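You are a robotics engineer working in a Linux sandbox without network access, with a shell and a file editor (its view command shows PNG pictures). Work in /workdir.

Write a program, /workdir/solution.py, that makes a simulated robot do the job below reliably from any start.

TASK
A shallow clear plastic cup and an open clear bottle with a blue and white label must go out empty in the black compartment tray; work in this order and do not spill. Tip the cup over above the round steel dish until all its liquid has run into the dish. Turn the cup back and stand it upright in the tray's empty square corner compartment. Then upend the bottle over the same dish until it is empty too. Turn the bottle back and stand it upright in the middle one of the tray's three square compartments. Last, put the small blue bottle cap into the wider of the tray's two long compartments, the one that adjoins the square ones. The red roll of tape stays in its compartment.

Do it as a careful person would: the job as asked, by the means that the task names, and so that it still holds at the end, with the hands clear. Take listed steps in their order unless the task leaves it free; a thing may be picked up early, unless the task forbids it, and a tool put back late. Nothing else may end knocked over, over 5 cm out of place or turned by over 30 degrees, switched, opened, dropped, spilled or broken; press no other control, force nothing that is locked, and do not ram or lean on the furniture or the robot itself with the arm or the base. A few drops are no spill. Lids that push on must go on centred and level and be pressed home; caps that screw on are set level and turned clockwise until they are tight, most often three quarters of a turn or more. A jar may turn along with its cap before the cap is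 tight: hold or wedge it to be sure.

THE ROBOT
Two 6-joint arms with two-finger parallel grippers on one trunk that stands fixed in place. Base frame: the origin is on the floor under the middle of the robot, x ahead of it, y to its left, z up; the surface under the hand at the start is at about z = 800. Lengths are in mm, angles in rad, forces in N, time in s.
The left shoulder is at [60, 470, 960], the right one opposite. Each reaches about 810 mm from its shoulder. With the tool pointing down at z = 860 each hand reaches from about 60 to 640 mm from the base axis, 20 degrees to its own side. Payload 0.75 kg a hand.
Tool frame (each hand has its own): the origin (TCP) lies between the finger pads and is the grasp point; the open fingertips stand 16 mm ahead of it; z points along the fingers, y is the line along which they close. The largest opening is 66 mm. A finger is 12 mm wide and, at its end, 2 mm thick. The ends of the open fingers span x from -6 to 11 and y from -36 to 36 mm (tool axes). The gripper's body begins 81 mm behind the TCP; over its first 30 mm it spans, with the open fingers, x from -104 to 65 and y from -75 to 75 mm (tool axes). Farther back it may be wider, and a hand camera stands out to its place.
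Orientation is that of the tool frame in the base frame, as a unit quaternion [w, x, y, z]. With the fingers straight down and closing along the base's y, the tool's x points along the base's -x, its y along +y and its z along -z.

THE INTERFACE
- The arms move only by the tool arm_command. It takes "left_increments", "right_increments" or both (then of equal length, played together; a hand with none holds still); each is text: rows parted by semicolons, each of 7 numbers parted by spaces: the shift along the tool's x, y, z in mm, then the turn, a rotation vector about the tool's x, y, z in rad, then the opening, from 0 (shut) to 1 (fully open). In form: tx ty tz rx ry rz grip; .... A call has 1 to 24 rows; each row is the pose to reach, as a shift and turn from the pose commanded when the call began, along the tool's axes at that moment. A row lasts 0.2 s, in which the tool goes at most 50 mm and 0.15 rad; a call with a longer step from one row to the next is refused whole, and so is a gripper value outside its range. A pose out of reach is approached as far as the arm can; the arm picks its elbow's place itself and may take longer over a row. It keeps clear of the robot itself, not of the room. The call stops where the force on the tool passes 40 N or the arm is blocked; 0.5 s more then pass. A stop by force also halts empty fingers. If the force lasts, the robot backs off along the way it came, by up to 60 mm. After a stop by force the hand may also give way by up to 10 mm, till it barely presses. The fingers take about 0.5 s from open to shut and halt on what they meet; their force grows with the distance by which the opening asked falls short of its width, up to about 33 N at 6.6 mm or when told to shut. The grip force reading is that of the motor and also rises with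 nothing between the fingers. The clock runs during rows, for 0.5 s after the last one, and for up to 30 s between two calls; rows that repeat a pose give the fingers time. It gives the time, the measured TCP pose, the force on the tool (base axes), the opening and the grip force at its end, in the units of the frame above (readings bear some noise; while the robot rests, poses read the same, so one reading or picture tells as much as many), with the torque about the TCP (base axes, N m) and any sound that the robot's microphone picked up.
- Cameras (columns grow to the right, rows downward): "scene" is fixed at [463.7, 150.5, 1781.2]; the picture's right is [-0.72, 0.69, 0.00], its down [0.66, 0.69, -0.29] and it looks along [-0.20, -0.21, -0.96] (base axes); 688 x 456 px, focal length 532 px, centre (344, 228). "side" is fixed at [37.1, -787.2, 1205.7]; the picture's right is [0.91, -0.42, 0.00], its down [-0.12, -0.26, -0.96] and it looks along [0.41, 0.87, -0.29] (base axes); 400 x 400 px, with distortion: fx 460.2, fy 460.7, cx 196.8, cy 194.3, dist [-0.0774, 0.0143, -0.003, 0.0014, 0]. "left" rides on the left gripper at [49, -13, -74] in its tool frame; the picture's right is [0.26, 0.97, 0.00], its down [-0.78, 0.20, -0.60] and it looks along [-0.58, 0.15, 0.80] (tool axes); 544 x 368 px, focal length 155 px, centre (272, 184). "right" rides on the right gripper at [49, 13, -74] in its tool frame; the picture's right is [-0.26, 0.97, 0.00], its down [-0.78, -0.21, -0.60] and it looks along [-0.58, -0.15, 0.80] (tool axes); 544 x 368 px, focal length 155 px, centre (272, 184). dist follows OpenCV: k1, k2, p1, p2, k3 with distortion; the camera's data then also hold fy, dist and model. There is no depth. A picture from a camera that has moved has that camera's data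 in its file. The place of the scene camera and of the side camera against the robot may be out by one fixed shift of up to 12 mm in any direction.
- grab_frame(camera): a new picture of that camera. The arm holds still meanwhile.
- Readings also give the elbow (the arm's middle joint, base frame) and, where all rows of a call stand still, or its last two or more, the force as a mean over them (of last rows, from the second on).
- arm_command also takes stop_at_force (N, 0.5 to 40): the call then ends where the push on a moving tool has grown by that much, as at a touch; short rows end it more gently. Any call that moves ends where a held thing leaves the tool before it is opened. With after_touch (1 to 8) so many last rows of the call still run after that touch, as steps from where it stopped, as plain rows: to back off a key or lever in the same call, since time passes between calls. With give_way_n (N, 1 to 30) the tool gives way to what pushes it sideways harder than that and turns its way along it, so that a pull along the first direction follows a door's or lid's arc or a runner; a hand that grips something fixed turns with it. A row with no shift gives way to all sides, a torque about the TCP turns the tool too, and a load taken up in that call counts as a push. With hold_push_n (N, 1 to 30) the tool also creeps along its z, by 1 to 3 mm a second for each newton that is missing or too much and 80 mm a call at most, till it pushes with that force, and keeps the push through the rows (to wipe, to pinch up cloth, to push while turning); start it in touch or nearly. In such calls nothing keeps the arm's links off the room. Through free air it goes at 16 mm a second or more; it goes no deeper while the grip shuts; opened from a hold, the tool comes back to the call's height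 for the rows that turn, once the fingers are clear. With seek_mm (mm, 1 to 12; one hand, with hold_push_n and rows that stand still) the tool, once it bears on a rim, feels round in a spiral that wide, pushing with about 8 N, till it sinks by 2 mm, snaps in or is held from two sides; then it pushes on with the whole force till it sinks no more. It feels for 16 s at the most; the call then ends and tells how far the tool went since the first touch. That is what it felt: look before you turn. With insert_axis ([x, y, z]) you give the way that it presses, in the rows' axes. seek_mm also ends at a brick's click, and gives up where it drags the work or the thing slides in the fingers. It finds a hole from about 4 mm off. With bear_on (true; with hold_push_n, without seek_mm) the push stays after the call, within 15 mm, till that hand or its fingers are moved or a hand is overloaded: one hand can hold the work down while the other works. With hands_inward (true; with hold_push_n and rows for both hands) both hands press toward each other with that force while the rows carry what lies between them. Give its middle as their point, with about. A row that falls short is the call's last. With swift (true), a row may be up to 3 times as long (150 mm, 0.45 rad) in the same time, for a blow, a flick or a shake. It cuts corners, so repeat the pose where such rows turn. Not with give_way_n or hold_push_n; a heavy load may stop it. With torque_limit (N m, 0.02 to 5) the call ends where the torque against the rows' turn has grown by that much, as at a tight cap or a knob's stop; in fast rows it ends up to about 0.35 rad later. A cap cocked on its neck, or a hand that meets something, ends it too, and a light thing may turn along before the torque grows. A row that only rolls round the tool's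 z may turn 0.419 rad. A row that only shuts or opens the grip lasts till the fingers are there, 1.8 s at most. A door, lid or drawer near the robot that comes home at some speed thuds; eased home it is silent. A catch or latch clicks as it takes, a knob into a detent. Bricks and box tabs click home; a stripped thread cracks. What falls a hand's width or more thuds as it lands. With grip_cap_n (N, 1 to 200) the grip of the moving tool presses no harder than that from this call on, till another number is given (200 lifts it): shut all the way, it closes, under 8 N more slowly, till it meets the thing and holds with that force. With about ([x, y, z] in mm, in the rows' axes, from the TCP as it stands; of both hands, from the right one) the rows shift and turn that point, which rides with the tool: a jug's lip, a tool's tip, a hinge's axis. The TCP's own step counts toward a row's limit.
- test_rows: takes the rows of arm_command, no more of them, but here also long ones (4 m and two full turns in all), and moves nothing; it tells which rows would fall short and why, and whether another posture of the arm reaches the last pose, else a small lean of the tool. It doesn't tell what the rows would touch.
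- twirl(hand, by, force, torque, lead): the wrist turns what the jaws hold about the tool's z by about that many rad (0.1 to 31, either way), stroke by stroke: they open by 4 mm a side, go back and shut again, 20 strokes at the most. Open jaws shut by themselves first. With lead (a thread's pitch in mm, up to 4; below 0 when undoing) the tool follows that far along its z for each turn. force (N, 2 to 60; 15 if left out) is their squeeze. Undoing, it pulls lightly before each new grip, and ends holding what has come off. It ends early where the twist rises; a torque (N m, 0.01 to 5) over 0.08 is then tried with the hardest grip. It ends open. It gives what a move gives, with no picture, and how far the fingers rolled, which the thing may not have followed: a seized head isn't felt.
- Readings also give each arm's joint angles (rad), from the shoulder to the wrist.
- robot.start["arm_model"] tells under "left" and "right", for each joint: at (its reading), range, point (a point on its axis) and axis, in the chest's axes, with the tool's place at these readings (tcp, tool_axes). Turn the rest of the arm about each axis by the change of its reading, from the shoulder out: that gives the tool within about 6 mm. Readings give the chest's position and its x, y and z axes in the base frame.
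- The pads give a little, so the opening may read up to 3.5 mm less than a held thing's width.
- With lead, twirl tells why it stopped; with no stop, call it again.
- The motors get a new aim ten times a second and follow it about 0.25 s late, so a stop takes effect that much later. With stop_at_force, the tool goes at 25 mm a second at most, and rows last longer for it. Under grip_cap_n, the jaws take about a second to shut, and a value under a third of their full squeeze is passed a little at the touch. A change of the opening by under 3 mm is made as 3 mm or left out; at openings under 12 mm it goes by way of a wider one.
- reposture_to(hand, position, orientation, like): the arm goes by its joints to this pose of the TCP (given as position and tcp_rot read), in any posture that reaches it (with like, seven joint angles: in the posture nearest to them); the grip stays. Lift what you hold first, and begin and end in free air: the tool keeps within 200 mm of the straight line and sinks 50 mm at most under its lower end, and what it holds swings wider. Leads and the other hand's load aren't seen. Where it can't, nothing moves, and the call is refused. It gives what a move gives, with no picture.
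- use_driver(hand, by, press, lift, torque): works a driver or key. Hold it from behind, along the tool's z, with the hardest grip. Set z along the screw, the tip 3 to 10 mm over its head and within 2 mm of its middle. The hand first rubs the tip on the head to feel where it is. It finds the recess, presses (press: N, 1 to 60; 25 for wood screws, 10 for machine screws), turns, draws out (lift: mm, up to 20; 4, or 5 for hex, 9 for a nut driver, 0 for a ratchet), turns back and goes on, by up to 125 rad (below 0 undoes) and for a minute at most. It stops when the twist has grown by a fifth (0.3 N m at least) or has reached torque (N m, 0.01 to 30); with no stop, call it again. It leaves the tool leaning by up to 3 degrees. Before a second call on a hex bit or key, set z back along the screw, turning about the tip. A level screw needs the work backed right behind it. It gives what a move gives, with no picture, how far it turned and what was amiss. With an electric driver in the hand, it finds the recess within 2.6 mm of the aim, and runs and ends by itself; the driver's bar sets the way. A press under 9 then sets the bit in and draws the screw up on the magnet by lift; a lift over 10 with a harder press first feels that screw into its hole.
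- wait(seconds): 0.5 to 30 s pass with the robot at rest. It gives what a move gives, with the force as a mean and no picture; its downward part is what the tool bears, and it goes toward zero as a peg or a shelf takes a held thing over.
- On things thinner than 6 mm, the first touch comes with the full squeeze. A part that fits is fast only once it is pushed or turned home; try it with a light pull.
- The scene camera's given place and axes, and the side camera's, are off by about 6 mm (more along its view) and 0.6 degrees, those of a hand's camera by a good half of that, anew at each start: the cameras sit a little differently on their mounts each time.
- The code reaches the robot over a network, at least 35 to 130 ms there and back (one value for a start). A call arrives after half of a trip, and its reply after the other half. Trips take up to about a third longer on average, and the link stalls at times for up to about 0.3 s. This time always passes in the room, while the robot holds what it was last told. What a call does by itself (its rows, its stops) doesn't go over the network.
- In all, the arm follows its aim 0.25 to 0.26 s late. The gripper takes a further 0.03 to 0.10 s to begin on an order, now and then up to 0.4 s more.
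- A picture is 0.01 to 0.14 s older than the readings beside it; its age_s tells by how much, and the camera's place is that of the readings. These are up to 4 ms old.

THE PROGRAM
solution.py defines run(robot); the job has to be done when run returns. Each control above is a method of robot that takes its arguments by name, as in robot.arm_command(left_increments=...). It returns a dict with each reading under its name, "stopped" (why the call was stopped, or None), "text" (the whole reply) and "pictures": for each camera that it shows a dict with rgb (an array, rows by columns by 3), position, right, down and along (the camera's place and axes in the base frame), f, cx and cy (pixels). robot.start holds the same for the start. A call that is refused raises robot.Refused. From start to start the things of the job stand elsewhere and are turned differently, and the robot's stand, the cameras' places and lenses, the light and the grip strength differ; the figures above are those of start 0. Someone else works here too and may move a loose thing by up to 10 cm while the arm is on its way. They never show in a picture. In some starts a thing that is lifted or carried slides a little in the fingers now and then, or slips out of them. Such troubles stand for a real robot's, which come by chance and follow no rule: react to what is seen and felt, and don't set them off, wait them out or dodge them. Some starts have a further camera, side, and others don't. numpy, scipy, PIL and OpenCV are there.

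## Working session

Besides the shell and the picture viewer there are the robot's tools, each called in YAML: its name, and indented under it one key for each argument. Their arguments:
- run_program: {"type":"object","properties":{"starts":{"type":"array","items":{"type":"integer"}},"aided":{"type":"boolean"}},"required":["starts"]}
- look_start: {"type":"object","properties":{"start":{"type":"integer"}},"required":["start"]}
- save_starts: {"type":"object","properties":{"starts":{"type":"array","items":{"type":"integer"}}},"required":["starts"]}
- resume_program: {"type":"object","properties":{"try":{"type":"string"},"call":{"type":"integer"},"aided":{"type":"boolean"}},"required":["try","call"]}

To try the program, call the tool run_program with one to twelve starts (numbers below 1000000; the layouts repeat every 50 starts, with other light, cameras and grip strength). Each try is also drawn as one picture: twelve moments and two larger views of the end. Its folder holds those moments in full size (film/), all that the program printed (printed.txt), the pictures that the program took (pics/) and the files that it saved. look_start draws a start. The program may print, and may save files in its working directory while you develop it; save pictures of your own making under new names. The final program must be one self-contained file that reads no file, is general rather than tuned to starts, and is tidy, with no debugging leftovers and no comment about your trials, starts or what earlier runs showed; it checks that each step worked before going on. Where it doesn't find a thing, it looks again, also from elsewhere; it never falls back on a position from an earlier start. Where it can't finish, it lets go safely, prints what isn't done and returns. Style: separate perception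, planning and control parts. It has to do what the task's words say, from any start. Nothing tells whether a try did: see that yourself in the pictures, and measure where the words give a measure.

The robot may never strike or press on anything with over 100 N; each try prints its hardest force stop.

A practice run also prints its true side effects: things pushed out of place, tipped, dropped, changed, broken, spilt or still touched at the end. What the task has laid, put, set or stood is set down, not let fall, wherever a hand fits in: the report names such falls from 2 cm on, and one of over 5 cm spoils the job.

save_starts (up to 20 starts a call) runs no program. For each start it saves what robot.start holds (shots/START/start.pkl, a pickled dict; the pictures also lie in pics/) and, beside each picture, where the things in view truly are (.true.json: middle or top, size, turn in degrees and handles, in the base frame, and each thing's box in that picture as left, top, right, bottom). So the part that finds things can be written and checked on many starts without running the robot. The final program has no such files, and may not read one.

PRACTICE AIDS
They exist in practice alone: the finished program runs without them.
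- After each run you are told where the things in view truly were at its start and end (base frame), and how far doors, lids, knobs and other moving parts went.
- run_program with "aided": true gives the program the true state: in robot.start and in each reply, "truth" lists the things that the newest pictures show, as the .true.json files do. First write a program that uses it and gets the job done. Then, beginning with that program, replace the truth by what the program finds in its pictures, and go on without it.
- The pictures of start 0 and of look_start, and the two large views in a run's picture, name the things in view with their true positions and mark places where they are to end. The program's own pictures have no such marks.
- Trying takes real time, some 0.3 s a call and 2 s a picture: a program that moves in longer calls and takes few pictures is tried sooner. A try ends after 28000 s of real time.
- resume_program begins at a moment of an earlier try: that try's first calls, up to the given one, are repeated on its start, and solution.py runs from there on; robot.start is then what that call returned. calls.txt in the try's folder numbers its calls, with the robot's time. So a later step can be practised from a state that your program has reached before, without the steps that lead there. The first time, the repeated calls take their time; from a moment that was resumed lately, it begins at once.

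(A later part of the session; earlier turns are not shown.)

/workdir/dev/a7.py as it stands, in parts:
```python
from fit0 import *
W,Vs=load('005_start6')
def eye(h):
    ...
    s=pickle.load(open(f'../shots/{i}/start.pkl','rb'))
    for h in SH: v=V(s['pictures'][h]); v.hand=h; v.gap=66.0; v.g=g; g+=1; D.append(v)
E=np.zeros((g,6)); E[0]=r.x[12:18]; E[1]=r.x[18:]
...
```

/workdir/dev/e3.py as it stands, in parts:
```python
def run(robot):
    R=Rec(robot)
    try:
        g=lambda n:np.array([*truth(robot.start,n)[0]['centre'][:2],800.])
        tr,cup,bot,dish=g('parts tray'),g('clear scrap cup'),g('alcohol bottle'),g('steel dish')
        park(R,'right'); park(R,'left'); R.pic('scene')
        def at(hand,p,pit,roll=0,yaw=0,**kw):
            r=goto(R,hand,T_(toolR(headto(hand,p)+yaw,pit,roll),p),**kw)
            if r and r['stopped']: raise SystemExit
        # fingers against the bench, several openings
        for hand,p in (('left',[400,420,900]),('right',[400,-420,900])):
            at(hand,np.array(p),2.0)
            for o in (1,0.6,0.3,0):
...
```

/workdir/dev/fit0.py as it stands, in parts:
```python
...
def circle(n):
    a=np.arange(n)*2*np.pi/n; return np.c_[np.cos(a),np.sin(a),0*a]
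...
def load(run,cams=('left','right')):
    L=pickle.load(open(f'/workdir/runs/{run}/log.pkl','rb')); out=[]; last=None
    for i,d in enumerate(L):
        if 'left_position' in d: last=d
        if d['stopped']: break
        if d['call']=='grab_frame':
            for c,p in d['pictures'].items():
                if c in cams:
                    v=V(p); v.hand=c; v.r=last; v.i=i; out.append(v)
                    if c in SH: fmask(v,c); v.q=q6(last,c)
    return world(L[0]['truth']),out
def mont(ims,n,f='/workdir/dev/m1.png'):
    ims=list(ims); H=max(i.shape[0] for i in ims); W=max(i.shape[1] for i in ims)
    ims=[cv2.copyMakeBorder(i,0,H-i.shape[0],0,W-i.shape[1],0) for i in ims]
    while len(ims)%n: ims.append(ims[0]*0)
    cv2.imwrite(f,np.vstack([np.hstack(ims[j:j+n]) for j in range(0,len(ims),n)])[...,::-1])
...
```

```bash
mkdir -p /workdir/src; cd /workdir/src; cat > p1_kin.py <<'E'
"""Empty a cup and a bottle into the steel dish, stand both in the parts tray, and add the cap.

Parts: geometry and kinematics, perception, planning, control, the job.
Lengths are in mm, angles in rad. Poses are 4 x 4 matrices; most functions also take stacks of them.
"""
import itertools
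from collections import namedtuple

import cv2
import numpy as np
from scipy.spatial.transform import Rotation

# ======================================================================================
# Geometry and kinematics
# ======================================================================================

X, Y, Z = np.eye(3)


def unit(v):
    return v / np.maximum(np.linalg.norm(v, axis=-1, keepdims=True), 1e-9)


def turn(vector):
    """Rotation matrices of rotation vectors."""
    v = np.asarray(vector, float)
    angle = np.linalg.norm(v, axis=-1)[..., None, None]
    x, y, z = np.moveaxis(unit(v), -1, 0)
    cross = np.stack([0 * x, -z, y, z, 0 * x, -x, -y, x, 0 * x], -1).reshape(v.shape[:-1] + (3, 3))
    return np.eye(3) + np.sin(angle) * cross + (1 - np.cos(angle)) * cross @ cross


def about(axis, angle):
    return turn(np.asarray(angle, float)[..., None] * axis)


def turn_vector(rotation):
    return Rotation.from_matrix(rotation).as_rotvec()


def pose(position=(0, 0, 0), rotation=np.eye(3)):
    position = np.asarray(position, float)
    result = np.zeros(np.broadcast_shapes(position.shape[:-1], rotation.shape[:-2]) + (4, 4))
    result[..., :3, :3], result[..., :3, 3], result[..., 3, 3] = rotation, position, 1
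    return result


def inverse(frame):
    rotation = np.swapaxes(frame[..., :3, :3], -1, -2)
    return pose(-(rotation @ frame[..., :3, 3:])[..., 0], rotation)


def nudge(six):
    """The pose of a shift and a rotation vector."""
    return pose(six[..., :3], turn(six[..., 3:]))


def apply(frame, points):
    """Points (n x 3) of a frame in its parent's axes."""
    return points @ np.swapaxes(frame[..., :3, :3], -1, -2) + frame[..., None, :3, 3]


def shifted(frame, shift):
    return pose(frame[..., :3, 3] + shift, frame[..., :3, :3])


def blend(a, b, shares):
    """Poses on the straight way from a to b."""
    shares = np.asarray(shares, float)[:, None]
    swing = turn_vector(b[:3, :3] @ a[:3, :3].T)
    return pose(a[:3, 3] + shares * (b[:3, 3] - a[:3, 3]), turn(shares * swing) @ a[:3, :3])


def apart(a, b):
    """Distance and angle between poses."""
    trace = np.sum(a[..., :3, :3] * b[..., :3, :3], axis=(-1, -2))
    return (np.linalg.norm(a[..., :3, 3] - b[..., :3, 3], axis=-1),
            np.arccos(np.clip((trace - 1) / 2, -1, 1)))


def flat(angle):
    """Level unit vectors at these headings."""
    angle = np.asarray(angle, float)
    return np.stack([np.cos(angle), np.sin(angle), 0 * angle], -1)


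def tilt(frame):
    return np.arccos(np.clip(frame[..., 2, 2], -1, 1))


HANDS = ("left", "right")
SHOULDER = {"left": np.array([60.0, 470, 960]), "right": np.array([60.0, -470, 960])}
MIRROR = {"left": -1, "right": 1}
UPPER_ARM, FOREARM, WRIST_TO_TCP = np.array([60.0, 0, 300]), 300.0, 199.7
LEVEL_TOOL = np.array([[0.0, 0, 1], [0, 1, 0], [-1, 0, 0]])
FULL_GAP = 66.0
BENCH_Z = 800.0
# The elbow stays bent: on a stretched arm the joints' friction reads as a force that stops the move.
JOINT_LOW = np.array([-0.9, -1.6, 0.8, -2.9, -1.72, -2.92])
JOINT_HIGH = np.array([1.9, 1.15, 2.85, 2.9, 2.08, 2.92])


def tool_axes(heading, pitch, roll=0.0):
    """Tool orientation: fingers along the heading, dipped by pitch; with no roll the camera is underneath."""
    return about(Z, heading) @ about(Y, pitch) @ about(X, roll) @ LEVEL_TOOL


def heading_to(hand, point):
    way = np.asarray(point)[..., :2] - SHOULDER[hand][:2]
    return np.arctan2(way[..., 1], way[..., 0])


def arm_frames(hand, joints):
    """Frames of the upper arm, the forearm and the tool."""
    q, side = np.moveaxis(np.asarray(joints, float), -1, 0), MIRROR[hand]
    upper = about(Z, side * q[0]) @ about(Y, q[1])
    fore = upper @ about(Y, q[2] - np.pi / 2)
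    wrist = fore @ about(X, side * q[3]) @ about(Y, q[4]) @ about(X, side * q[5])
    elbow = SHOULDER[hand] + upper @ UPPER_ARM
    tcp = elbow + FOREARM * fore[..., 0] + WRIST_TO_TCP * wrist[..., 0]
    return pose(SHOULDER[hand], upper), pose(elbow, fore), pose(tcp, wrist @ LEVEL_TOOL)


def forward(hand, joints):
    return arm_frames(hand, joints)[2]


def solve(hand, tool, near=np.zeros(6)):
    """Joint angles of tool poses, with the wrist posture nearest to `near`; NaN out of reach."""
    side, upper, offset = MIRROR[hand], np.linalg.norm(UPPER_ARM), np.arctan2(UPPER_ARM[0], UPPER_ARM[2])
    way = tool[..., :3, 3] - WRIST_TO_TCP * tool[..., :3, 2] - SHOULDER[hand]
    heading, out = np.arctan2(way[..., 1], way[..., 0]), np.hypot(way[..., 0], way[..., 1])
    cosine = (out ** 2 + way[..., 2] ** 2 - upper ** 2 - FOREARM ** 2) / (2 * upper * FOREARM)
    bend = np.arccos(np.where(np.abs(cosine) <= 1, cosine, np.nan))
    lean = np.arctan2(out, way[..., 2]) - np.arctan2(FOREARM * np.sin(bend), upper + FOREARM * np.cos(bend))
    fore = about(Z, heading) @ about(Y, lean + bend - np.pi / 2)
    m = np.swapaxes(fore, -1, -2) @ tool[..., :3, :3] @ LEVEL_TOOL.T
    postures = [np.stack([side * heading, lean - offset, bend + offset,
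                          side * np.arctan2(flip * m[..., 1, 0], -flip * m[..., 2, 0]),
                          flip * np.arccos(np.clip(m[..., 0, 0], -1, 1)),
                          side * np.arctan2(flip * m[..., 0, 1], flip * m[..., 0, 2])], -1) for flip in (1, -1)]
    first, second = (np.abs(q - near)[..., 3] + np.abs(q - near)[..., 4] for q in postures)
    return np.where((first <= second)[..., None], *postures)


def in_range(joints, slack=0.0):
    return np.all((joints >= JOINT_LOW - slack) & (joints <= JOINT_HIGH + slack), axis=-1)


def joint_loads(hand, joints):
    """Torques (N m) that the arm's own weight puts on its joints."""
    def heights(q):
        upper, fore, tool = arm_frames(hand, q)
        return (0.8 * apply(upper, 0.7 * UPPER_ARM[None]) + 0.73 * apply(fore, 0.6 * FOREARM * X[None])
                + 0.72 * apply(tool, np.array([[-15.0, 0, -110]])))[..., 0, 2]
    return -9.81e-3 * (heights(joints + 1e-4 * np.eye(6)) - heights(joints)) / 1e-4


def balls_along(start, end, radius, count):
    return np.c_[np.linspace(start, end, count), np.broadcast_to(radius, count)]


# The robot's shape as balls (x, y, z, radius) in the frames of its links.
UPPER_ARM_BALLS = np.r_[balls_along((0, 0, 0), (0, 0, 290), 42, 7), [[60, 0, 300, 50]]]
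FOREARM_BALLS = balls_along((40, 0, 0), (300, 0, 0), 38, 8)
GRIPPER_BALLS = np.concatenate([
    balls_along((0, 0, -190), (0, 0, -125), 42, 3),
    *(balls_along((x, -58, -93), (x, 58, -93), 19, 6) for x in (-18, 10)),
    balls_along((-45, 0, -110), (-60, 0, -115), 20, 2),
    *(balls_along((x, -10, z), (x, 10, z), 16, 2) for x, z in ((-76, -108), (-96, -120))),
    [[53, 13, -79, 15], [53, -13, -79, 15], [36, 0, -88, 15]]])
FINGER_BALLS = np.array([[4, 1, 12, 5], [2, 4, 2, 7], [0, 8, -10, 10], [-1, 12, -25, 14],
                         [-2, 17, -43, 19], [-4, 18, -63, 21]], float)


def moved_balls(frame, balls):
    centres = apply(frame, balls[:, :3])
    return np.concatenate([centres, np.broadcast_to(balls[:, 3:], centres.shape[:-1] + (1,))], -1)


def finger_balls(gap):
    return np.concatenate([(FINGER_BALLS + [0, gap / 2, 0, 0]) * [1, side, 1, 1] for side in (1, -1)])


def arm_balls(hand, joints):
    """Balls of the arm and the gripper's body, without the fingers."""
    links = zip(arm_frames(hand, joints), (UPPER_ARM_BALLS, FOREARM_BALLS, GRIPPER_BALLS))
    return np.concatenate([moved_balls(frame, balls) for frame, balls in links], -2)

E
cat > p2_shapes.py <<'E'

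# ======================================================================================
# Perception: the things' shapes and the edges that they show
# ======================================================================================

# Each thing's frame lies in the middle of its foot, z up. Profiles are (radius, height) pairs.
CUP = np.array([[28.0, 0], [35.5, 27], [39.5, 33]])
BOTTLE = np.array([[28.0, 3], [28, 105], [12, 130], [12, 148]])
BOTTLE_RING = np.array([13.0, 132])
BOTTLE_BAND = np.array([80.0, 91])
DISH = np.array([[38.0, 0], [44.3, 36]])
CAP = np.array([[14.0, 0], [14, 16]])
TAPE = np.array([[31.0, 0], [31, 19]])
TAPE_HOLE = np.array([20.0])
# The tray's y runs along its long side, its x from the square compartments to the long ones.
TRAY = np.array([85.0, 120, 16])                      # half width, half length, corner radius
TRAY_WALL = np.array([[0.0, 35], [0, 30.5], [11, 0]])  # (inset, height)
TRAY_FLOOR, SQUARES_X, SQUARE_PITCH, LONG_X = 4.0, -38.0, 74.0, 21.0
# Corners of a finger's outline in the tool frame, y from its pad: outer edge, tip, tip, inner edge.
FINGER = np.array([[17.2, 20.2, -25], [8.65, 0.65, 17.9], [-1.0, 0.2, 16.4], [-22.5, 6.0, -45]])

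LIGHT, BLUE, RED = range(3)
# A cue says how an edge looks: in which channel its inside differs from its outside, and by about how much.
Cue = namedtuple("Cue", "channel contrast ridge")
DARK, STEEL, CLEAR, BRIGHT = (Cue(LIGHT, c, False) for c in (-0.3, -0.12, -0.06, 0.25))
CAP_BLUE, BAND_BLUE, RING_BLUE = Cue(BLUE, 0.25, False), Cue(BLUE, 0.07, False), Cue(BLUE, 0.1, True)
TAPE_RED, CUP_TINT, LIQUID = Cue(RED, 0.2, False), Cue(BLUE, -0.025, False), Cue(RED, -0.035, False)

# Points of an edge, with the way along it and the way out of the thing.
Edge = namedtuple("Edge", "points along outward cue")


def part(edge, keep):
    return Edge(edge.points[keep], edge.along[keep], edge.outward[keep], edge.cue)


def ring(radius, height, cue, count=24):
    outward = flat((np.arange(count) + 0.5) * 2 * np.pi / count)
    return Edge(radius * outward + height * Z, np.cross(Z, outward), outward, cue)


def silhouette(levels, eye):
    """Of the level outlines of a convex thing, the parts that lie outermost as seen from the eye."""
    ways = np.array([level.points for level in levels]) - eye
    out, down = np.sum(ways * levels[0].outward, -1), -ways[..., 2]
    outermost = np.arctan2(out, np.where(down[:, :1].sum() > 0, down, -down)).argmax(0)
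    return [part(level, outermost == k) for k, level in enumerate(levels)]


def flanks(low, high, eye, cue, count):
    """The two side lines of a cone's silhouette."""
    slope, distance = (high[0] - low[0]) / (high[1] - low[1]), np.hypot(eye[0], eye[1])
    cosine = (low[0] + slope * (eye[2] - low[1])) / max(distance, 1e-6)
    edges = []
    for side in (1, -1) if abs(cosine) < 0.9 else ():
        outward = flat(np.arctan2(eye[1], eye[0]) + side * np.arccos(cosine))
        ends = [r * outward + z * Z for r, z in (low, high)]
        points = np.linspace(*ends, count + 2)[1:-1]
        edges.append(Edge(points, 0 * points + unit(ends[1] - ends[0]), 0 * points + outward, cue))
    return edges


def tray_edges(eye):
    half_x, half_y, radius = TRAY
    corners = np.array([[1, 1, 0], [-1, 1, 0], [-1, -1, 0], [1, -1, 0]]) * [half_x - radius, half_y - radius, 0]
    centres, headings = [], []
    for k, count in enumerate((11, 16, 11, 16)):
        centres += [corners[k]] * 2 + list(np.linspace(corners[k], corners[(k + 1) % 4], count))
        headings += [k + 1 / 3, k + 2 / 3] + [k + 1] * count
    outward = flat(np.array(headings) * np.pi / 2)
    return silhouette([Edge(np.array(centres) + (radius - inset) * outward + z * Z, np.cross(Z, outward),
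                            outward, DARK) for inset, z in TRAY_WALL], eye)


def tape_edges(eye):
    hole = ring(TAPE_HOLE[0], TAPE[1, 1], TAPE_RED, 12)
    return [silhouette([ring(*level, TAPE_RED, 16) for level in TAPE], eye)[1], hole._replace(outward=-hole.outward)]


def dish_edges(eye):
    return silhouette([ring(*level, STEEL, 32) for level in DISH], eye)[1:]


def cap_edges(eye):
    return silhouette([ring(*level, CAP_BLUE, 16) for level in CAP], eye)


def cup_edges(eye):
    return (silhouette([ring(*level, CUP_TINT, 48) for level in CUP[::2]], eye)
            + flanks(CUP[0], CUP[1], eye, CUP_TINT, 4))


def cup_liquid_edges(eye):
    return [ring(CUP_POOL[0], 0, LIQUID, 32)]


CUP_POOL = np.array([29.5, 9])


def bottle_edges(eye):
    low, high = (ring(BOTTLE[0, 0], z, BAND_BLUE, 24) for z in BOTTLE_BAND)
    edges = [ring(*BOTTLE_RING, RING_BLUE, 24), *flanks(BOTTLE[0], BOTTLE[1], eye, CLEAR, 10)]
    if abs(eye[2] - BOTTLE_BAND[0]) < 2 * np.hypot(eye[0], eye[1]):
        edges += [low._replace(outward=0 * low.points - Z), high._replace(outward=0 * low.points + Z)]
    return edges


def bench_edges(eye):
    points = np.linspace(-400 * Y, 400 * Y, 24)
    return [Edge(points, 0 * points + Y, 0 * points - X, BRIGHT)] if eye[0] > -10 else []


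def finger_corners(gap):
    return [(FINGER + gap / 2 * Y) * [1, side, 1] for side in (1, -1)]


def finger_edges(gap):
    edges = []
    for side, corners in zip((1, -1), finger_corners(gap)):
        for k, shares, outward in ((0, np.linspace(0.45, 0.95, 7), X), (1, np.array([0.35, 0.65]), -side * Y),
                                   (2, np.linspace(0.06, 0.85, 9), -side * Y)):
            points = corners[k] + shares[:, None] * (corners[k + 1] - corners[k])
            edges.append(Edge(points, 0 * points + unit(corners[k + 1] - corners[k]), 0 * points + outward, DARK))
    return edges


EDGES = {"tray": tray_edges, "tape": tape_edges, "dish": dish_edges, "cap": cap_edges, "cup": cup_edges,
         "liquid": cup_liquid_edges, "bottle": bottle_edges, "front": bench_edges}
PROFILES = {"cup": CUP, "bottle": BOTTLE, "dish": DISH, "cap": CAP}

E
cat > p3_percept.py <<'E'

# ======================================================================================
# Perception: pictures, and the estimate of where everything truly is
# ======================================================================================

def camera_pose(data):
    left, _, right = np.linalg.svd(np.c_[data["right"], data["down"], data["along"]])
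    return pose(data["position"], left @ right)


class Picture:
    """A picture, split into brightness, blueness and redness relative to the bench's white."""

    def __init__(self, camera, data):
        self.camera, self.focal = camera, data["f"]
        self.centre = np.array([data["cx"], data["cy"]]) - 0.5
        rgb = data["rgb"].astype(np.float32)
        grey = rgb.mean(2)
        pale = (grey >= np.percentile(grey, 70)) & (np.ptp(rgb, axis=2) < 0.3 * grey + 10)
        r, g, b = np.moveaxis(rgb / np.maximum(np.median(rgb[pale], 0) if pale.any() else 200, 60), 2, 0)
        self.channels = np.float32([(r + g + b) / 3, b - (r + g) / 2, r - (g + b) / 2])
        self.size = np.array(grey.shape[::-1])
        self.blurred = {}

    def pixels(self, points):
        """Pixels of points in the camera's frame."""
        return points[..., :2] / np.maximum(points[..., 2:], 1.0) * self.focal + self.centre

    def holds(self, pixels, margin=4):
        return np.all((pixels > margin) & (pixels < self.size - 1 - margin), -1)

    def sample(self, channel, pixels, blur):
        if (channel, blur) not in self.blurred:
            self.blurred[channel, blur] = cv2.GaussianBlur(self.channels[channel], (0, 0), blur)
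        places = np.clip(pixels, -10, 5000).astype(np.float32).reshape(-1, 2)
        padded = np.r_[places, np.zeros((-len(places) % 1024, 2), np.float32)].reshape(-1, 1024, 2)
        values = cv2.remap(self.blurred[channel, blur], padded, None, cv2.INTER_LINEAR,
                           borderMode=cv2.BORDER_REPLICATE)
        return values.ravel()[:len(places)].reshape(pixels.shape[:-1])

    def strength(self, cue, pixels, normals, scale, blur=0.7):
        """How well edges show at these pixels; about 1 where they do. `scale` is in pixels a mm."""
        reach = np.maximum(1.8 + blur, 3.0 * scale)[..., None] if cue.ridge else 0.5 + blur
        inner, outer = (self.sample(cue.channel, pixels + side * reach * normals, blur) for side in (-1, 1))
        if cue.ridge:
            return (self.sample(cue.channel, pixels, blur) - np.maximum(inner, outer)) / cue.contrast
        return (inner - outer) / cue.contrast

    def trace(self, edge, frame):
        """Pixels, outward normals and scales of an edge whose thing has this pose in the camera's frame."""
        points = apply(frame, edge.points)
        pixels = self.pixels(points)
        along = unit(self.pixels(apply(frame, edge.points + 0.2 * edge.along)) - pixels)
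        normals = along[..., ::-1] * [1, -1]
        outward = np.sum((self.pixels(apply(frame, edge.points + 0.2 * edge.outward)) - pixels) * normals, -1)
        scales = self.focal / np.maximum(points[..., 2], 1.0)
        return pixels, normals * np.sign(outward)[..., None], scales


class Estimate:
    """A Kalman estimate of small corrections, six to a frame, in a tree of frames.

    The frames are the hands (whose corrections are joint offsets), the cameras and the things.
    """

    OFFSET_SPREAD = np.radians([0.5, 0.5, 0.5, 1.5, 1.5, 3.5])
    PLAY_SPREAD = np.array([1.5, 1.5, 1.5, 3, 3, 3]) * 1e-3

    def __init__(self, start):
        self.slots, self.parents, self.bases = {}, {}, {}
        self.mean, self.covariance = np.zeros(0), np.zeros((0, 0))
        self.joints, self.gaps, self.last_joints = {}, {}, {}
        self.note(start)
        self.attach("bench", None, pose(BENCH_Z * Z), [0, 0, 1.5, 0, 0, 0])
        self.attach("scene camera", None, camera_pose(start["pictures"]["scene"]), [8, 8, 9] + [0.007] * 3)
        for hand in HANDS:
            self.reset(hand, self.OFFSET_SPREAD)
            self.reset(hand + " play", self.PLAY_SPREAD)
            self.last_joints[hand] = self.joints[hand]
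            mount = inverse(forward(hand, self.joints[hand])) @ camera_pose(start["pictures"][hand])
            self.attach(hand + " camera", hand, mount, [3, 3, 3] + [0.004] * 3)

    def note(self, readings):
        for hand in HANDS:
            self.joints[hand] = np.delete(np.array(readings[hand + "_joint angles"], float), 2)
            self.gaps[hand] = max(readings[hand + "_finger_gap"], 0.0)

    def reset(self, name, spread):
        if name not in self.slots:
            self.slots[name] = len(self.mean) + np.arange(6)
            self.mean, self.covariance = np.pad(self.mean, (0, 6)), np.pad(self.covariance, (0, 6))
        slot = self.slots[name]
        self.mean[slot], self.covariance[slot], self.covariance[:, slot] = 0, 0, 0
        self.loosen(name, spread)

    def loosen(self, name, spread):
        self.covariance[self.slots[name], self.slots[name]] += np.square(spread) + 1e-12

    def attach(self, name, parent, base, spread):
        """From now on the frame rides on this parent, at about this pose in the parent's frame."""
        self.parents[name], self.bases[name] = parent, base
        self.reset(name, spread)

    def age_play(self):
        """The share of the hands' errors that isn't constant fades as the arms move."""
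        for hand in HANDS:
            keep = 0.97 * np.exp(-np.abs(self.joints[hand] - self.last_joints[hand]).sum())
            slot = self.slots[hand + " play"]
            self.mean[slot] *= keep
            self.covariance[slot] *= keep
            self.covariance[:, slot] *= keep
            self.loosen(hand + " play", self.PLAY_SPREAD * np.sqrt(1 - keep ** 2))
            self.last_joints[hand] = self.joints[hand]

    def offsets(self, hand, means=None):
        means = self.mean if means is None else means
        return means[..., self.slots[hand]] + means[..., self.slots[hand + " play"]]

    def true_joints(self, hand):
        return self.joints[hand] + self.offsets(hand)

    def frame(self, name, means=None):
        """The pose of a frame in the base frame; one for each of the given means."""
        means = self.mean if means is None else means
        if name is None:
            return np.eye(4)
        if name in HANDS:
            return forward(name, self.joints[name] + self.offsets(name, means))
        return self.frame(self.parents[name], means) @ self.bases[name] @ nudge(means[..., self.slots[name]])

    def relative(self, name, other):
        """The pose of one frame in another."""
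        return inverse(self.frame(other)) @ self.frame(name)

    def spread(self, name, other):
        """The standard error of one frame's position in another."""
        means = self.mean + np.linalg.cholesky(self.covariance).T
        places = (inverse(self.frame(other, means)) @ self.frame(name, means))[:, :3, 3]
        return np.linalg.norm(places - self.relative(name, other)[:3, 3])


Track = namedtuple("Track", "name edge")
Match = namedtuple("Match", "mean covariance score shares counts")


class Matcher:
    """Fits the edges that the estimate expects in a picture to those that it shows."""

    def __init__(self, estimate, picture, names):
        self.estimate, self.picture, self.camera = estimate, picture, picture.camera + " camera"
        self.hidden = self.finger_mask()
        self.tracks = [Track(name, edge) for name in names for edge in self.visible_edges(name)]

    def finger_mask(self):
        mask = np.zeros(self.picture.size[::-1], np.uint8)
        hand = self.picture.camera
        if hand in HANDS:
            view = self.estimate.relative(hand, self.camera)
            for side, corners in zip((1, -1), finger_corners(self.estimate.gaps[hand])):
                root = corners[0] * [0, 1, 0] + np.array([[21, 14, -30], [21, 20, -50], [-20, 20, -72], [-25, -20, -72]]) * [1, side, 1]
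                outline = self.picture.pixels(apply(view, np.r_[corners, root]))
                cv2.fillConvexPoly(mask, cv2.convexHull(np.int32(np.clip(outline, -3000, 3000))), 1)
        return cv2.dilate(mask, np.ones((9, 9), np.uint8)) > 0

    def blockers(self, name):
        """Balls that may hide the thing: the arms, and the opaque or busy things."""
        estimate = self.estimate
        balls = [np.zeros((0, 4))]
        for hand in HANDS:
            if hand != self.picture.camera:
                balls += [arm_balls(hand, estimate.true_joints(hand)),
                          moved_balls(estimate.frame(hand), finger_balls(estimate.gaps[hand]))]
        for other, shape in (("bottle", balls_along(25 * Z, 90 * Z, 28, 4)),
                             ("dish", np.c_[25 * flat(np.arange(6) * np.pi / 3) + 18 * Z, np.full(6, 18)])):
            if other != name and other in estimate.bases:
                balls.append(moved_balls(estimate.frame(other), shape))
        return np.concatenate(balls)

    def unhidden(self, name, points):
        """Which of these points (base frame) the camera can see."""
        camera = self.estimate.frame(self.camera)
        local = apply(inverse(camera), points)
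        pixels = self.picture.pixels(local)
        seen = self.picture.holds(pixels) & (local[..., 2] > 15)
        if name == self.picture.camera:
            return seen
        column, row = np.moveaxis(np.clip(pixels, 0, self.picture.size - 1).astype(int), -1, 0)
        seen &= ~self.hidden[row, column]
        rays = points - camera[:3, 3]
        length = np.linalg.norm(rays, axis=-1)
        for ball in self.blockers(name):
            centre = ball[:3] - camera[:3, 3]
            depth = rays @ centre / length
            seen &= (depth < 0) | (depth > length) | (centre @ centre - depth ** 2 > (ball[3] + 2) ** 2)
        return seen

    def visible_edges(self, name):
        frame = self.estimate.frame(name)
        eye = self.estimate.relative(self.camera, name)[:3, 3]
        if name not in HANDS and np.linalg.norm(eye) > 900 and self.picture.camera in HANDS:
            return []
        edges = finger_edges(self.estimate.gaps[name]) if name in HANDS else EDGES[name](eye)
        if not edges:
            return []
        seen = self.unhidden(name, apply(frame, np.concatenate([edge.points for edge in edges])))
        keeps = np.split(seen, np.cumsum([len(edge.points) for edge in edges])[:-1])
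        return [part(edge, keep) for edge, keep in zip(edges, keeps) if keep.any()]

    def views(self, means):
        """Each tracked thing's pose in the camera's frame."""
        camera = inverse(self.estimate.frame(self.camera, means))
        return {name: camera @ self.estimate.frame(name, means) for name in {track.name for track in self.tracks}}

    def scores(self, means, blur):
        """How much of the expected edges shows under each of these means."""
        views, total = self.views(means), 0
        for name, edge in self.tracks:
            pixels, normals, scales = self.picture.trace(edge, views[name])
            total = total + np.clip(self.picture.strength(edge.cue, pixels, normals, scales, blur), 0, 1).sum(-1)
        return total

    def search(self, edge, pixels, normals, scales, windows):
        """For each point, how far along its normal the edge shows best, and whether it does show."""
        limit = np.ceil(windows.max()) + 1
        steps = np.arange(-limit, limit + 0.25, 0.5)
        places = (pixels[:, None, None] + normals[:, None, None] * steps[:, None, None]
                  + (normals[:, ::-1] * [1, -1])[:, None, None] * np.array([-1.2, 0, 1.2])[:, None])
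        strength = self.picture.strength(edge.cue, places, normals[:, None, None], scales[:, None, None]).mean(-1)
        before, here, after = strength[:, :-2], strength[:, 1:-1], strength[:, 2:]
        near = steps[1:-1] / windows[:, None]
        merit = np.where((here >= before) & (here > after) & (here > 0.35) & (np.abs(near) <= 1),
                         np.tanh(here / 1.5) * np.exp(-0.5 * near ** 2), 0)
        rows, best = np.arange(len(pixels)), merit.argmax(1)
        before, here, after = before[rows, best], here[rows, best], after[rows, best]
        fine = 0.25 * (before - after) / np.minimum(before - 2 * here + after, -1e-6)
        return steps[1:-1][best] + np.clip(fine, -0.5, 0.5), merit[rows, best] > 0

    def refine(self, mean, windows):
        """An iterated, robust Kalman update that begins at this mean and narrows its search."""
        prior, root = self.estimate.mean, np.linalg.cholesky(self.estimate.covariance)
        names = np.concatenate([[name] * len(edge.points) for name, edge in self.tracks])
        state = np.linalg.solve(root, mean - prior)
        for window in windows:
            views = self.views(prior + root @ state + np.r_[np.zeros((1, len(prior))), 1e-3 * root.T])
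            slopes, misses, found, noise = [], [], [], []
            for name, edge in self.tracks:
                pixels, normals, scales = self.picture.trace(edge, views[name][0])
                moved = self.picture.pixels(apply(views[name][1:], edge.points)) - pixels
                slopes.append(np.sum(moved * normals, -1).T / 1e-3)
                noise.append(np.hypot(0.5, 0.4 * scales))
                miss, shows = self.search(edge, pixels, normals, scales, np.maximum(window, 3 * noise[-1]))
                misses.append(miss)
                found.append(shows)
            slopes, misses, found, noise = map(np.concatenate, (slopes, misses, found, noise))
            aims, width = misses + slopes @ state, np.maximum(noise, window / 4)
            for _ in range(4):
                weights = found / (width ** 2 + (aims - slopes @ state) ** 2)
                information = np.eye(len(state)) + slopes.T @ (slopes * weights[:, None])
                state = np.linalg.solve(information, slopes.T @ (weights * aims))
        fits = found & (np.abs(aims - slopes @ state) < 1.6 * noise)
        covariance = root @ np.linalg.solve(information, root.T)
        return Match(prior + root @ state, (covariance + covariance.T) / 2, fits.sum() - 0.7 * state @ state,
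                     {name: fits[names == name].mean() for name in set(names)},
                     {name: int(np.sum(names == name)) for name in set(names)})

    def match(self):
        """The best fit, from the estimate itself and from the likeliest of many guesses around it."""
        if not self.tracks:
            return Match(self.estimate.mean, self.estimate.covariance, 0, {}, {})
        draws = np.random.default_rng(0).normal(size=(1500, len(self.estimate.mean)))
        guesses = self.estimate.mean + draws @ np.linalg.cholesky(self.estimate.covariance).T
        views = self.views(guesses[:50])
        doubt = max(self.picture.pixels(apply(views[name], edge.points)).std(0).mean() for name, edge in self.tracks)
        starts = [self.estimate.mean]
        if doubt > 2:
            starts += list(guesses[np.argsort(-self.scores(guesses, 2.5))[:5]])
        windows = (10, 7, 5, 3, 2, 2) if doubt > 2 else (4, 3, 2, 2)
        return max((self.refine(start, windows) for start in starts), key=lambda match: match.score)

E
cd ../dev; cat > off.py <<'E'
import pickle, sys, glob, time
exec(''.join(open(f).read() for f in sorted(glob.glob('/workdir/src/p[0-9]*.py'))))
np.set_printoptions(precision=2,suppress=True,linewidth=200)
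NAMES={'tray':'parts tray','dish':'steel dish','cap':'lid','cup':'clear scrap cup','bottle':'alcohol bottle'}
def true_xy(tr): return {k:np.array(t['centre'][:2]) for k,n in NAMES.items() for t in tr if t['name']==n}
def mont(ims,n,f='/workdir/dev/m1.png'):
    ims=list(ims); H=max(i.shape[0] for i in ims); W=max(i.shape[1] for i in ims)
    ims=[cv2.copyMakeBorder(i,0,H-i.shape[0],0,W-i.shape[1],0) for i in ims]
    while len(ims)%n: ims.append(ims[0]*0)
    cv2.imwrite(f,np.vstack([np.hstack(ims[j:j+n]) for j in range(0,len(ims),n)])[...,::-1])
def draw(m,rgb,z=2,mask=False):
    im=rgb.copy()
    if mask: im[m.hidden]=im[m.hidden]//2+np.uint8([60,0,0])
    im=cv2.resize(im,None,fx=z,fy=z,interpolation=cv2.INTER_CUBIC); views=m.views(m.estimate.mean)
    for name,edge in m.tracks:
        u,n,s=m.picture.trace(edge,views[name]); st=m.picture.strength(edge.cue,u,n,s)
        for p,a in zip(u,st): cv2.circle(im,tuple(((p+.5)*z-.5).round().astype(int).tolist()),1,(0,255,0) if a>.35 else (255,0,255),-1)
    return im
def truth_est(start,W,s=.35):
    e=Estimate(start); e.reset('bench',[0]*6)
    for k,p in W.items(): e.attach(k,'bench',pose([*p,0]),[s,s,0,0,0,.001*(k=='tray')])
    e.attach('tape','tray',pose([-38,-74,4]),[.3,.3,0,0,0,0]); e.attach('front','tray',pose([-105,0,0]),[.3,0,0,0,0,0]); e.attach('liquid','cup',pose(CUP_POOL[1]*Z),[0,0,3,0,0,0])
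    return e
def frames(run):
    L=pickle.load(open(f'/workdir/runs/{run}/log.pkl','rb')); last=None; out=[]
    for i,d in enumerate(L):
        if 'left_position' in d: last=d
        if d['call']=='grab_frame':
            for c,p in d['pictures'].items(): out.append((i,c,p,last))
    return L,out
def replay(run,stop=999,verbose=False,names=('tray','tape','dish','cap','cup','liquid','bottle','front')):
    L,F=frames(run); e=truth_est(L[0],true_xy(L[0]['truth'])); out=[]
    for i,c,p,r in F:
        if c=='side' or i>stop: continue
        e.note(r); e.age_play(); pic=Picture(c,p); t=time.time()
        m=Matcher(e,pic,[*names]+([c] if c in HANDS and e.gaps[c]>15 else [])); res=m.match(); e.mean,e.covariance=res.mean,res.covariance
        if verbose: print(i,c,'%.1fs'%(time.time()-t),'%.0f'%res.score,' '.join(f'{k}:{res.shares[k]:.2f}/{res.counts[k]}' for k in sorted(res.shares)))
        out.append(dict(i=i,c=c,p=p,pic=pic,m=m,res=res,cam=e.frame(c+' camera'),fr={k:e.frame(k) for k in names},im=draw(m,p['rgb'],1.5,True),q=e.joints.get(c),gap=e.gaps.get(c)))
    return e,out
E
cat > a8.py <<'E'
from off import *
e,o=replay('005_start6',verbose=True)
for h in HANDS: print(np.degrees(e.mean[e.slots[h]]),e.mean[e.slots[h+' camera']])
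mont([o[k]['im'] for k in (3,10,22,25)],2)
E
python3 a8.py
```

```text
3 scene 0.7s 179 bottle:0.48/44 cap:0.50/16 cup:0.52/56 dish:0.95/21 liquid:0.84/32 tape:1.00/20 tray:1.00/62
6 left 0.4s 79 cup:0.89/37 left:1.00/36 liquid:0.88/24
8 left 0.1s 84 cup:0.88/34 left:0.97/36 liquid:0.95/22
10 left 0.1s 80 cup:0.88/32 left:0.94/36 liquid:0.95/20
12 left 0.1s 32 cup:0.82/22 liquid:1.00/14
17 right 0.4s 43 front:0.50/2 right:1.00/36 tape:0.00/2 tray:1.00/7
19 right 0.3s 40 right:1.00/36 tape:0.00/3 tray:0.88/8
21 right 0.4s 48 right:1.00/36 tape:0.00/3 tray:0.80/15
23 right 0.3s 14 front:1.00/1 tape:0.00/3 tray:0.81/16
27 right 0.6s 89 cap:0.50/16 dish:0.83/6 front:1.00/5 right:0.42/36 tape:0.87/23 tray:1.00/44
29 right 0.5s 87 dish:1.00/1 front:1.00/13 right:0.56/36 tape:0.86/22 tray:1.00/38
31 right 0.6s 84 bottle:0.52/52 dish:0.71/14 front:0.69/13 right:0.22/36 tape:0.78/9 tray:1.00/27
34 right 0.5s 80 front:0.57/14 right:0.53/36 tape:0.67/21 tray:0.95/44
36 right 0.5s 90 front:1.00/12 right:0.50/36 tape:0.95/21 tray:1.00/44
38 right 0.1s 86 bottle:0.25/4 cap:0.22/9 dish:0.67/18 front:0.00/3 right:0.42/36 tape:0.73/22 tray:0.98/42
40 right 0.6s 64 bottle:0.35/31 cap:0.62/13 dish:0.55/11 front:0.33/3 right:0.50/36 tray:1.00/23
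42 right 0.8s 144 bottle:0.45/92 cap:0.75/8 cup:0.95/42 dish:0.56/16 front:1.00/4 liquid:0.00/29 right:0.92/36 tray:1.00/16
48 right 0.1s 129 bottle:0.41/92 cap:0.50/16 cup:0.80/20 dish:0.83/18 front:1.00/7 liquid:0.00/7 right:0.78/36 tray:1.00/21
51 right 0.7s 103 bottle:0.52/92 cap:0.44/16 cup:0.00/3 dish:0.85/13 front:1.00/1 right:1.00/36 tray:1.00/2
54 right 0.1s 96 bottle:0.50/92 cap:0.44/16 cup:0.00/3 dish:0.77/13 front:0.00/1 right:0.92/36 tray:1.00/3
61 left 0.5s 88 cup:0.65/54 left:0.94/36 liquid:0.88/32
63 left 0.1s 66 cup:0.66/56 left:0.92/36 liquid:0.00/32
65 left 0.1s 67 cup:0.66/44 left:0.92/36 liquid:0.31/32
68 left 0.7s 74 bottle:0.34/92 cup:0.00/2 dish:0.12/16 front:0.27/11 left:0.75/36 tape:0.50/4 tray:0.62/29
70 left 0.1s 95 bottle:0.53/92 dish:0.33/6 front:0.30/10 left:0.81/36 tray:0.94/17
72 left 0.1s 87 bottle:0.45/92 dish:0.00/5 front:0.25/12 left:0.89/36 tray:0.88/17
74 left 0.1s 105 bottle:0.41/91 dish:0.00/14 front:0.55/11 left:0.81/36 tape:0.15/20 tray:0.80/51
76 left 0.6s 86 bottle:0.34/92 cup:0.00/7 dish:0.19/16 front:0.45/11 left:0.75/36 tape:0.50/4 tray:0.72/29
[-0.36 -0.66  1.24  1.47 -2.79 -1.81] [ 3.68  2.98  6.48  0.    0.01 -0.  ]
[ 0.36 -0.13  0.34 -1.09 -0.66 -1.55] [ 2.36 -1.7   0.96  0.   -0.    0.  ]
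```

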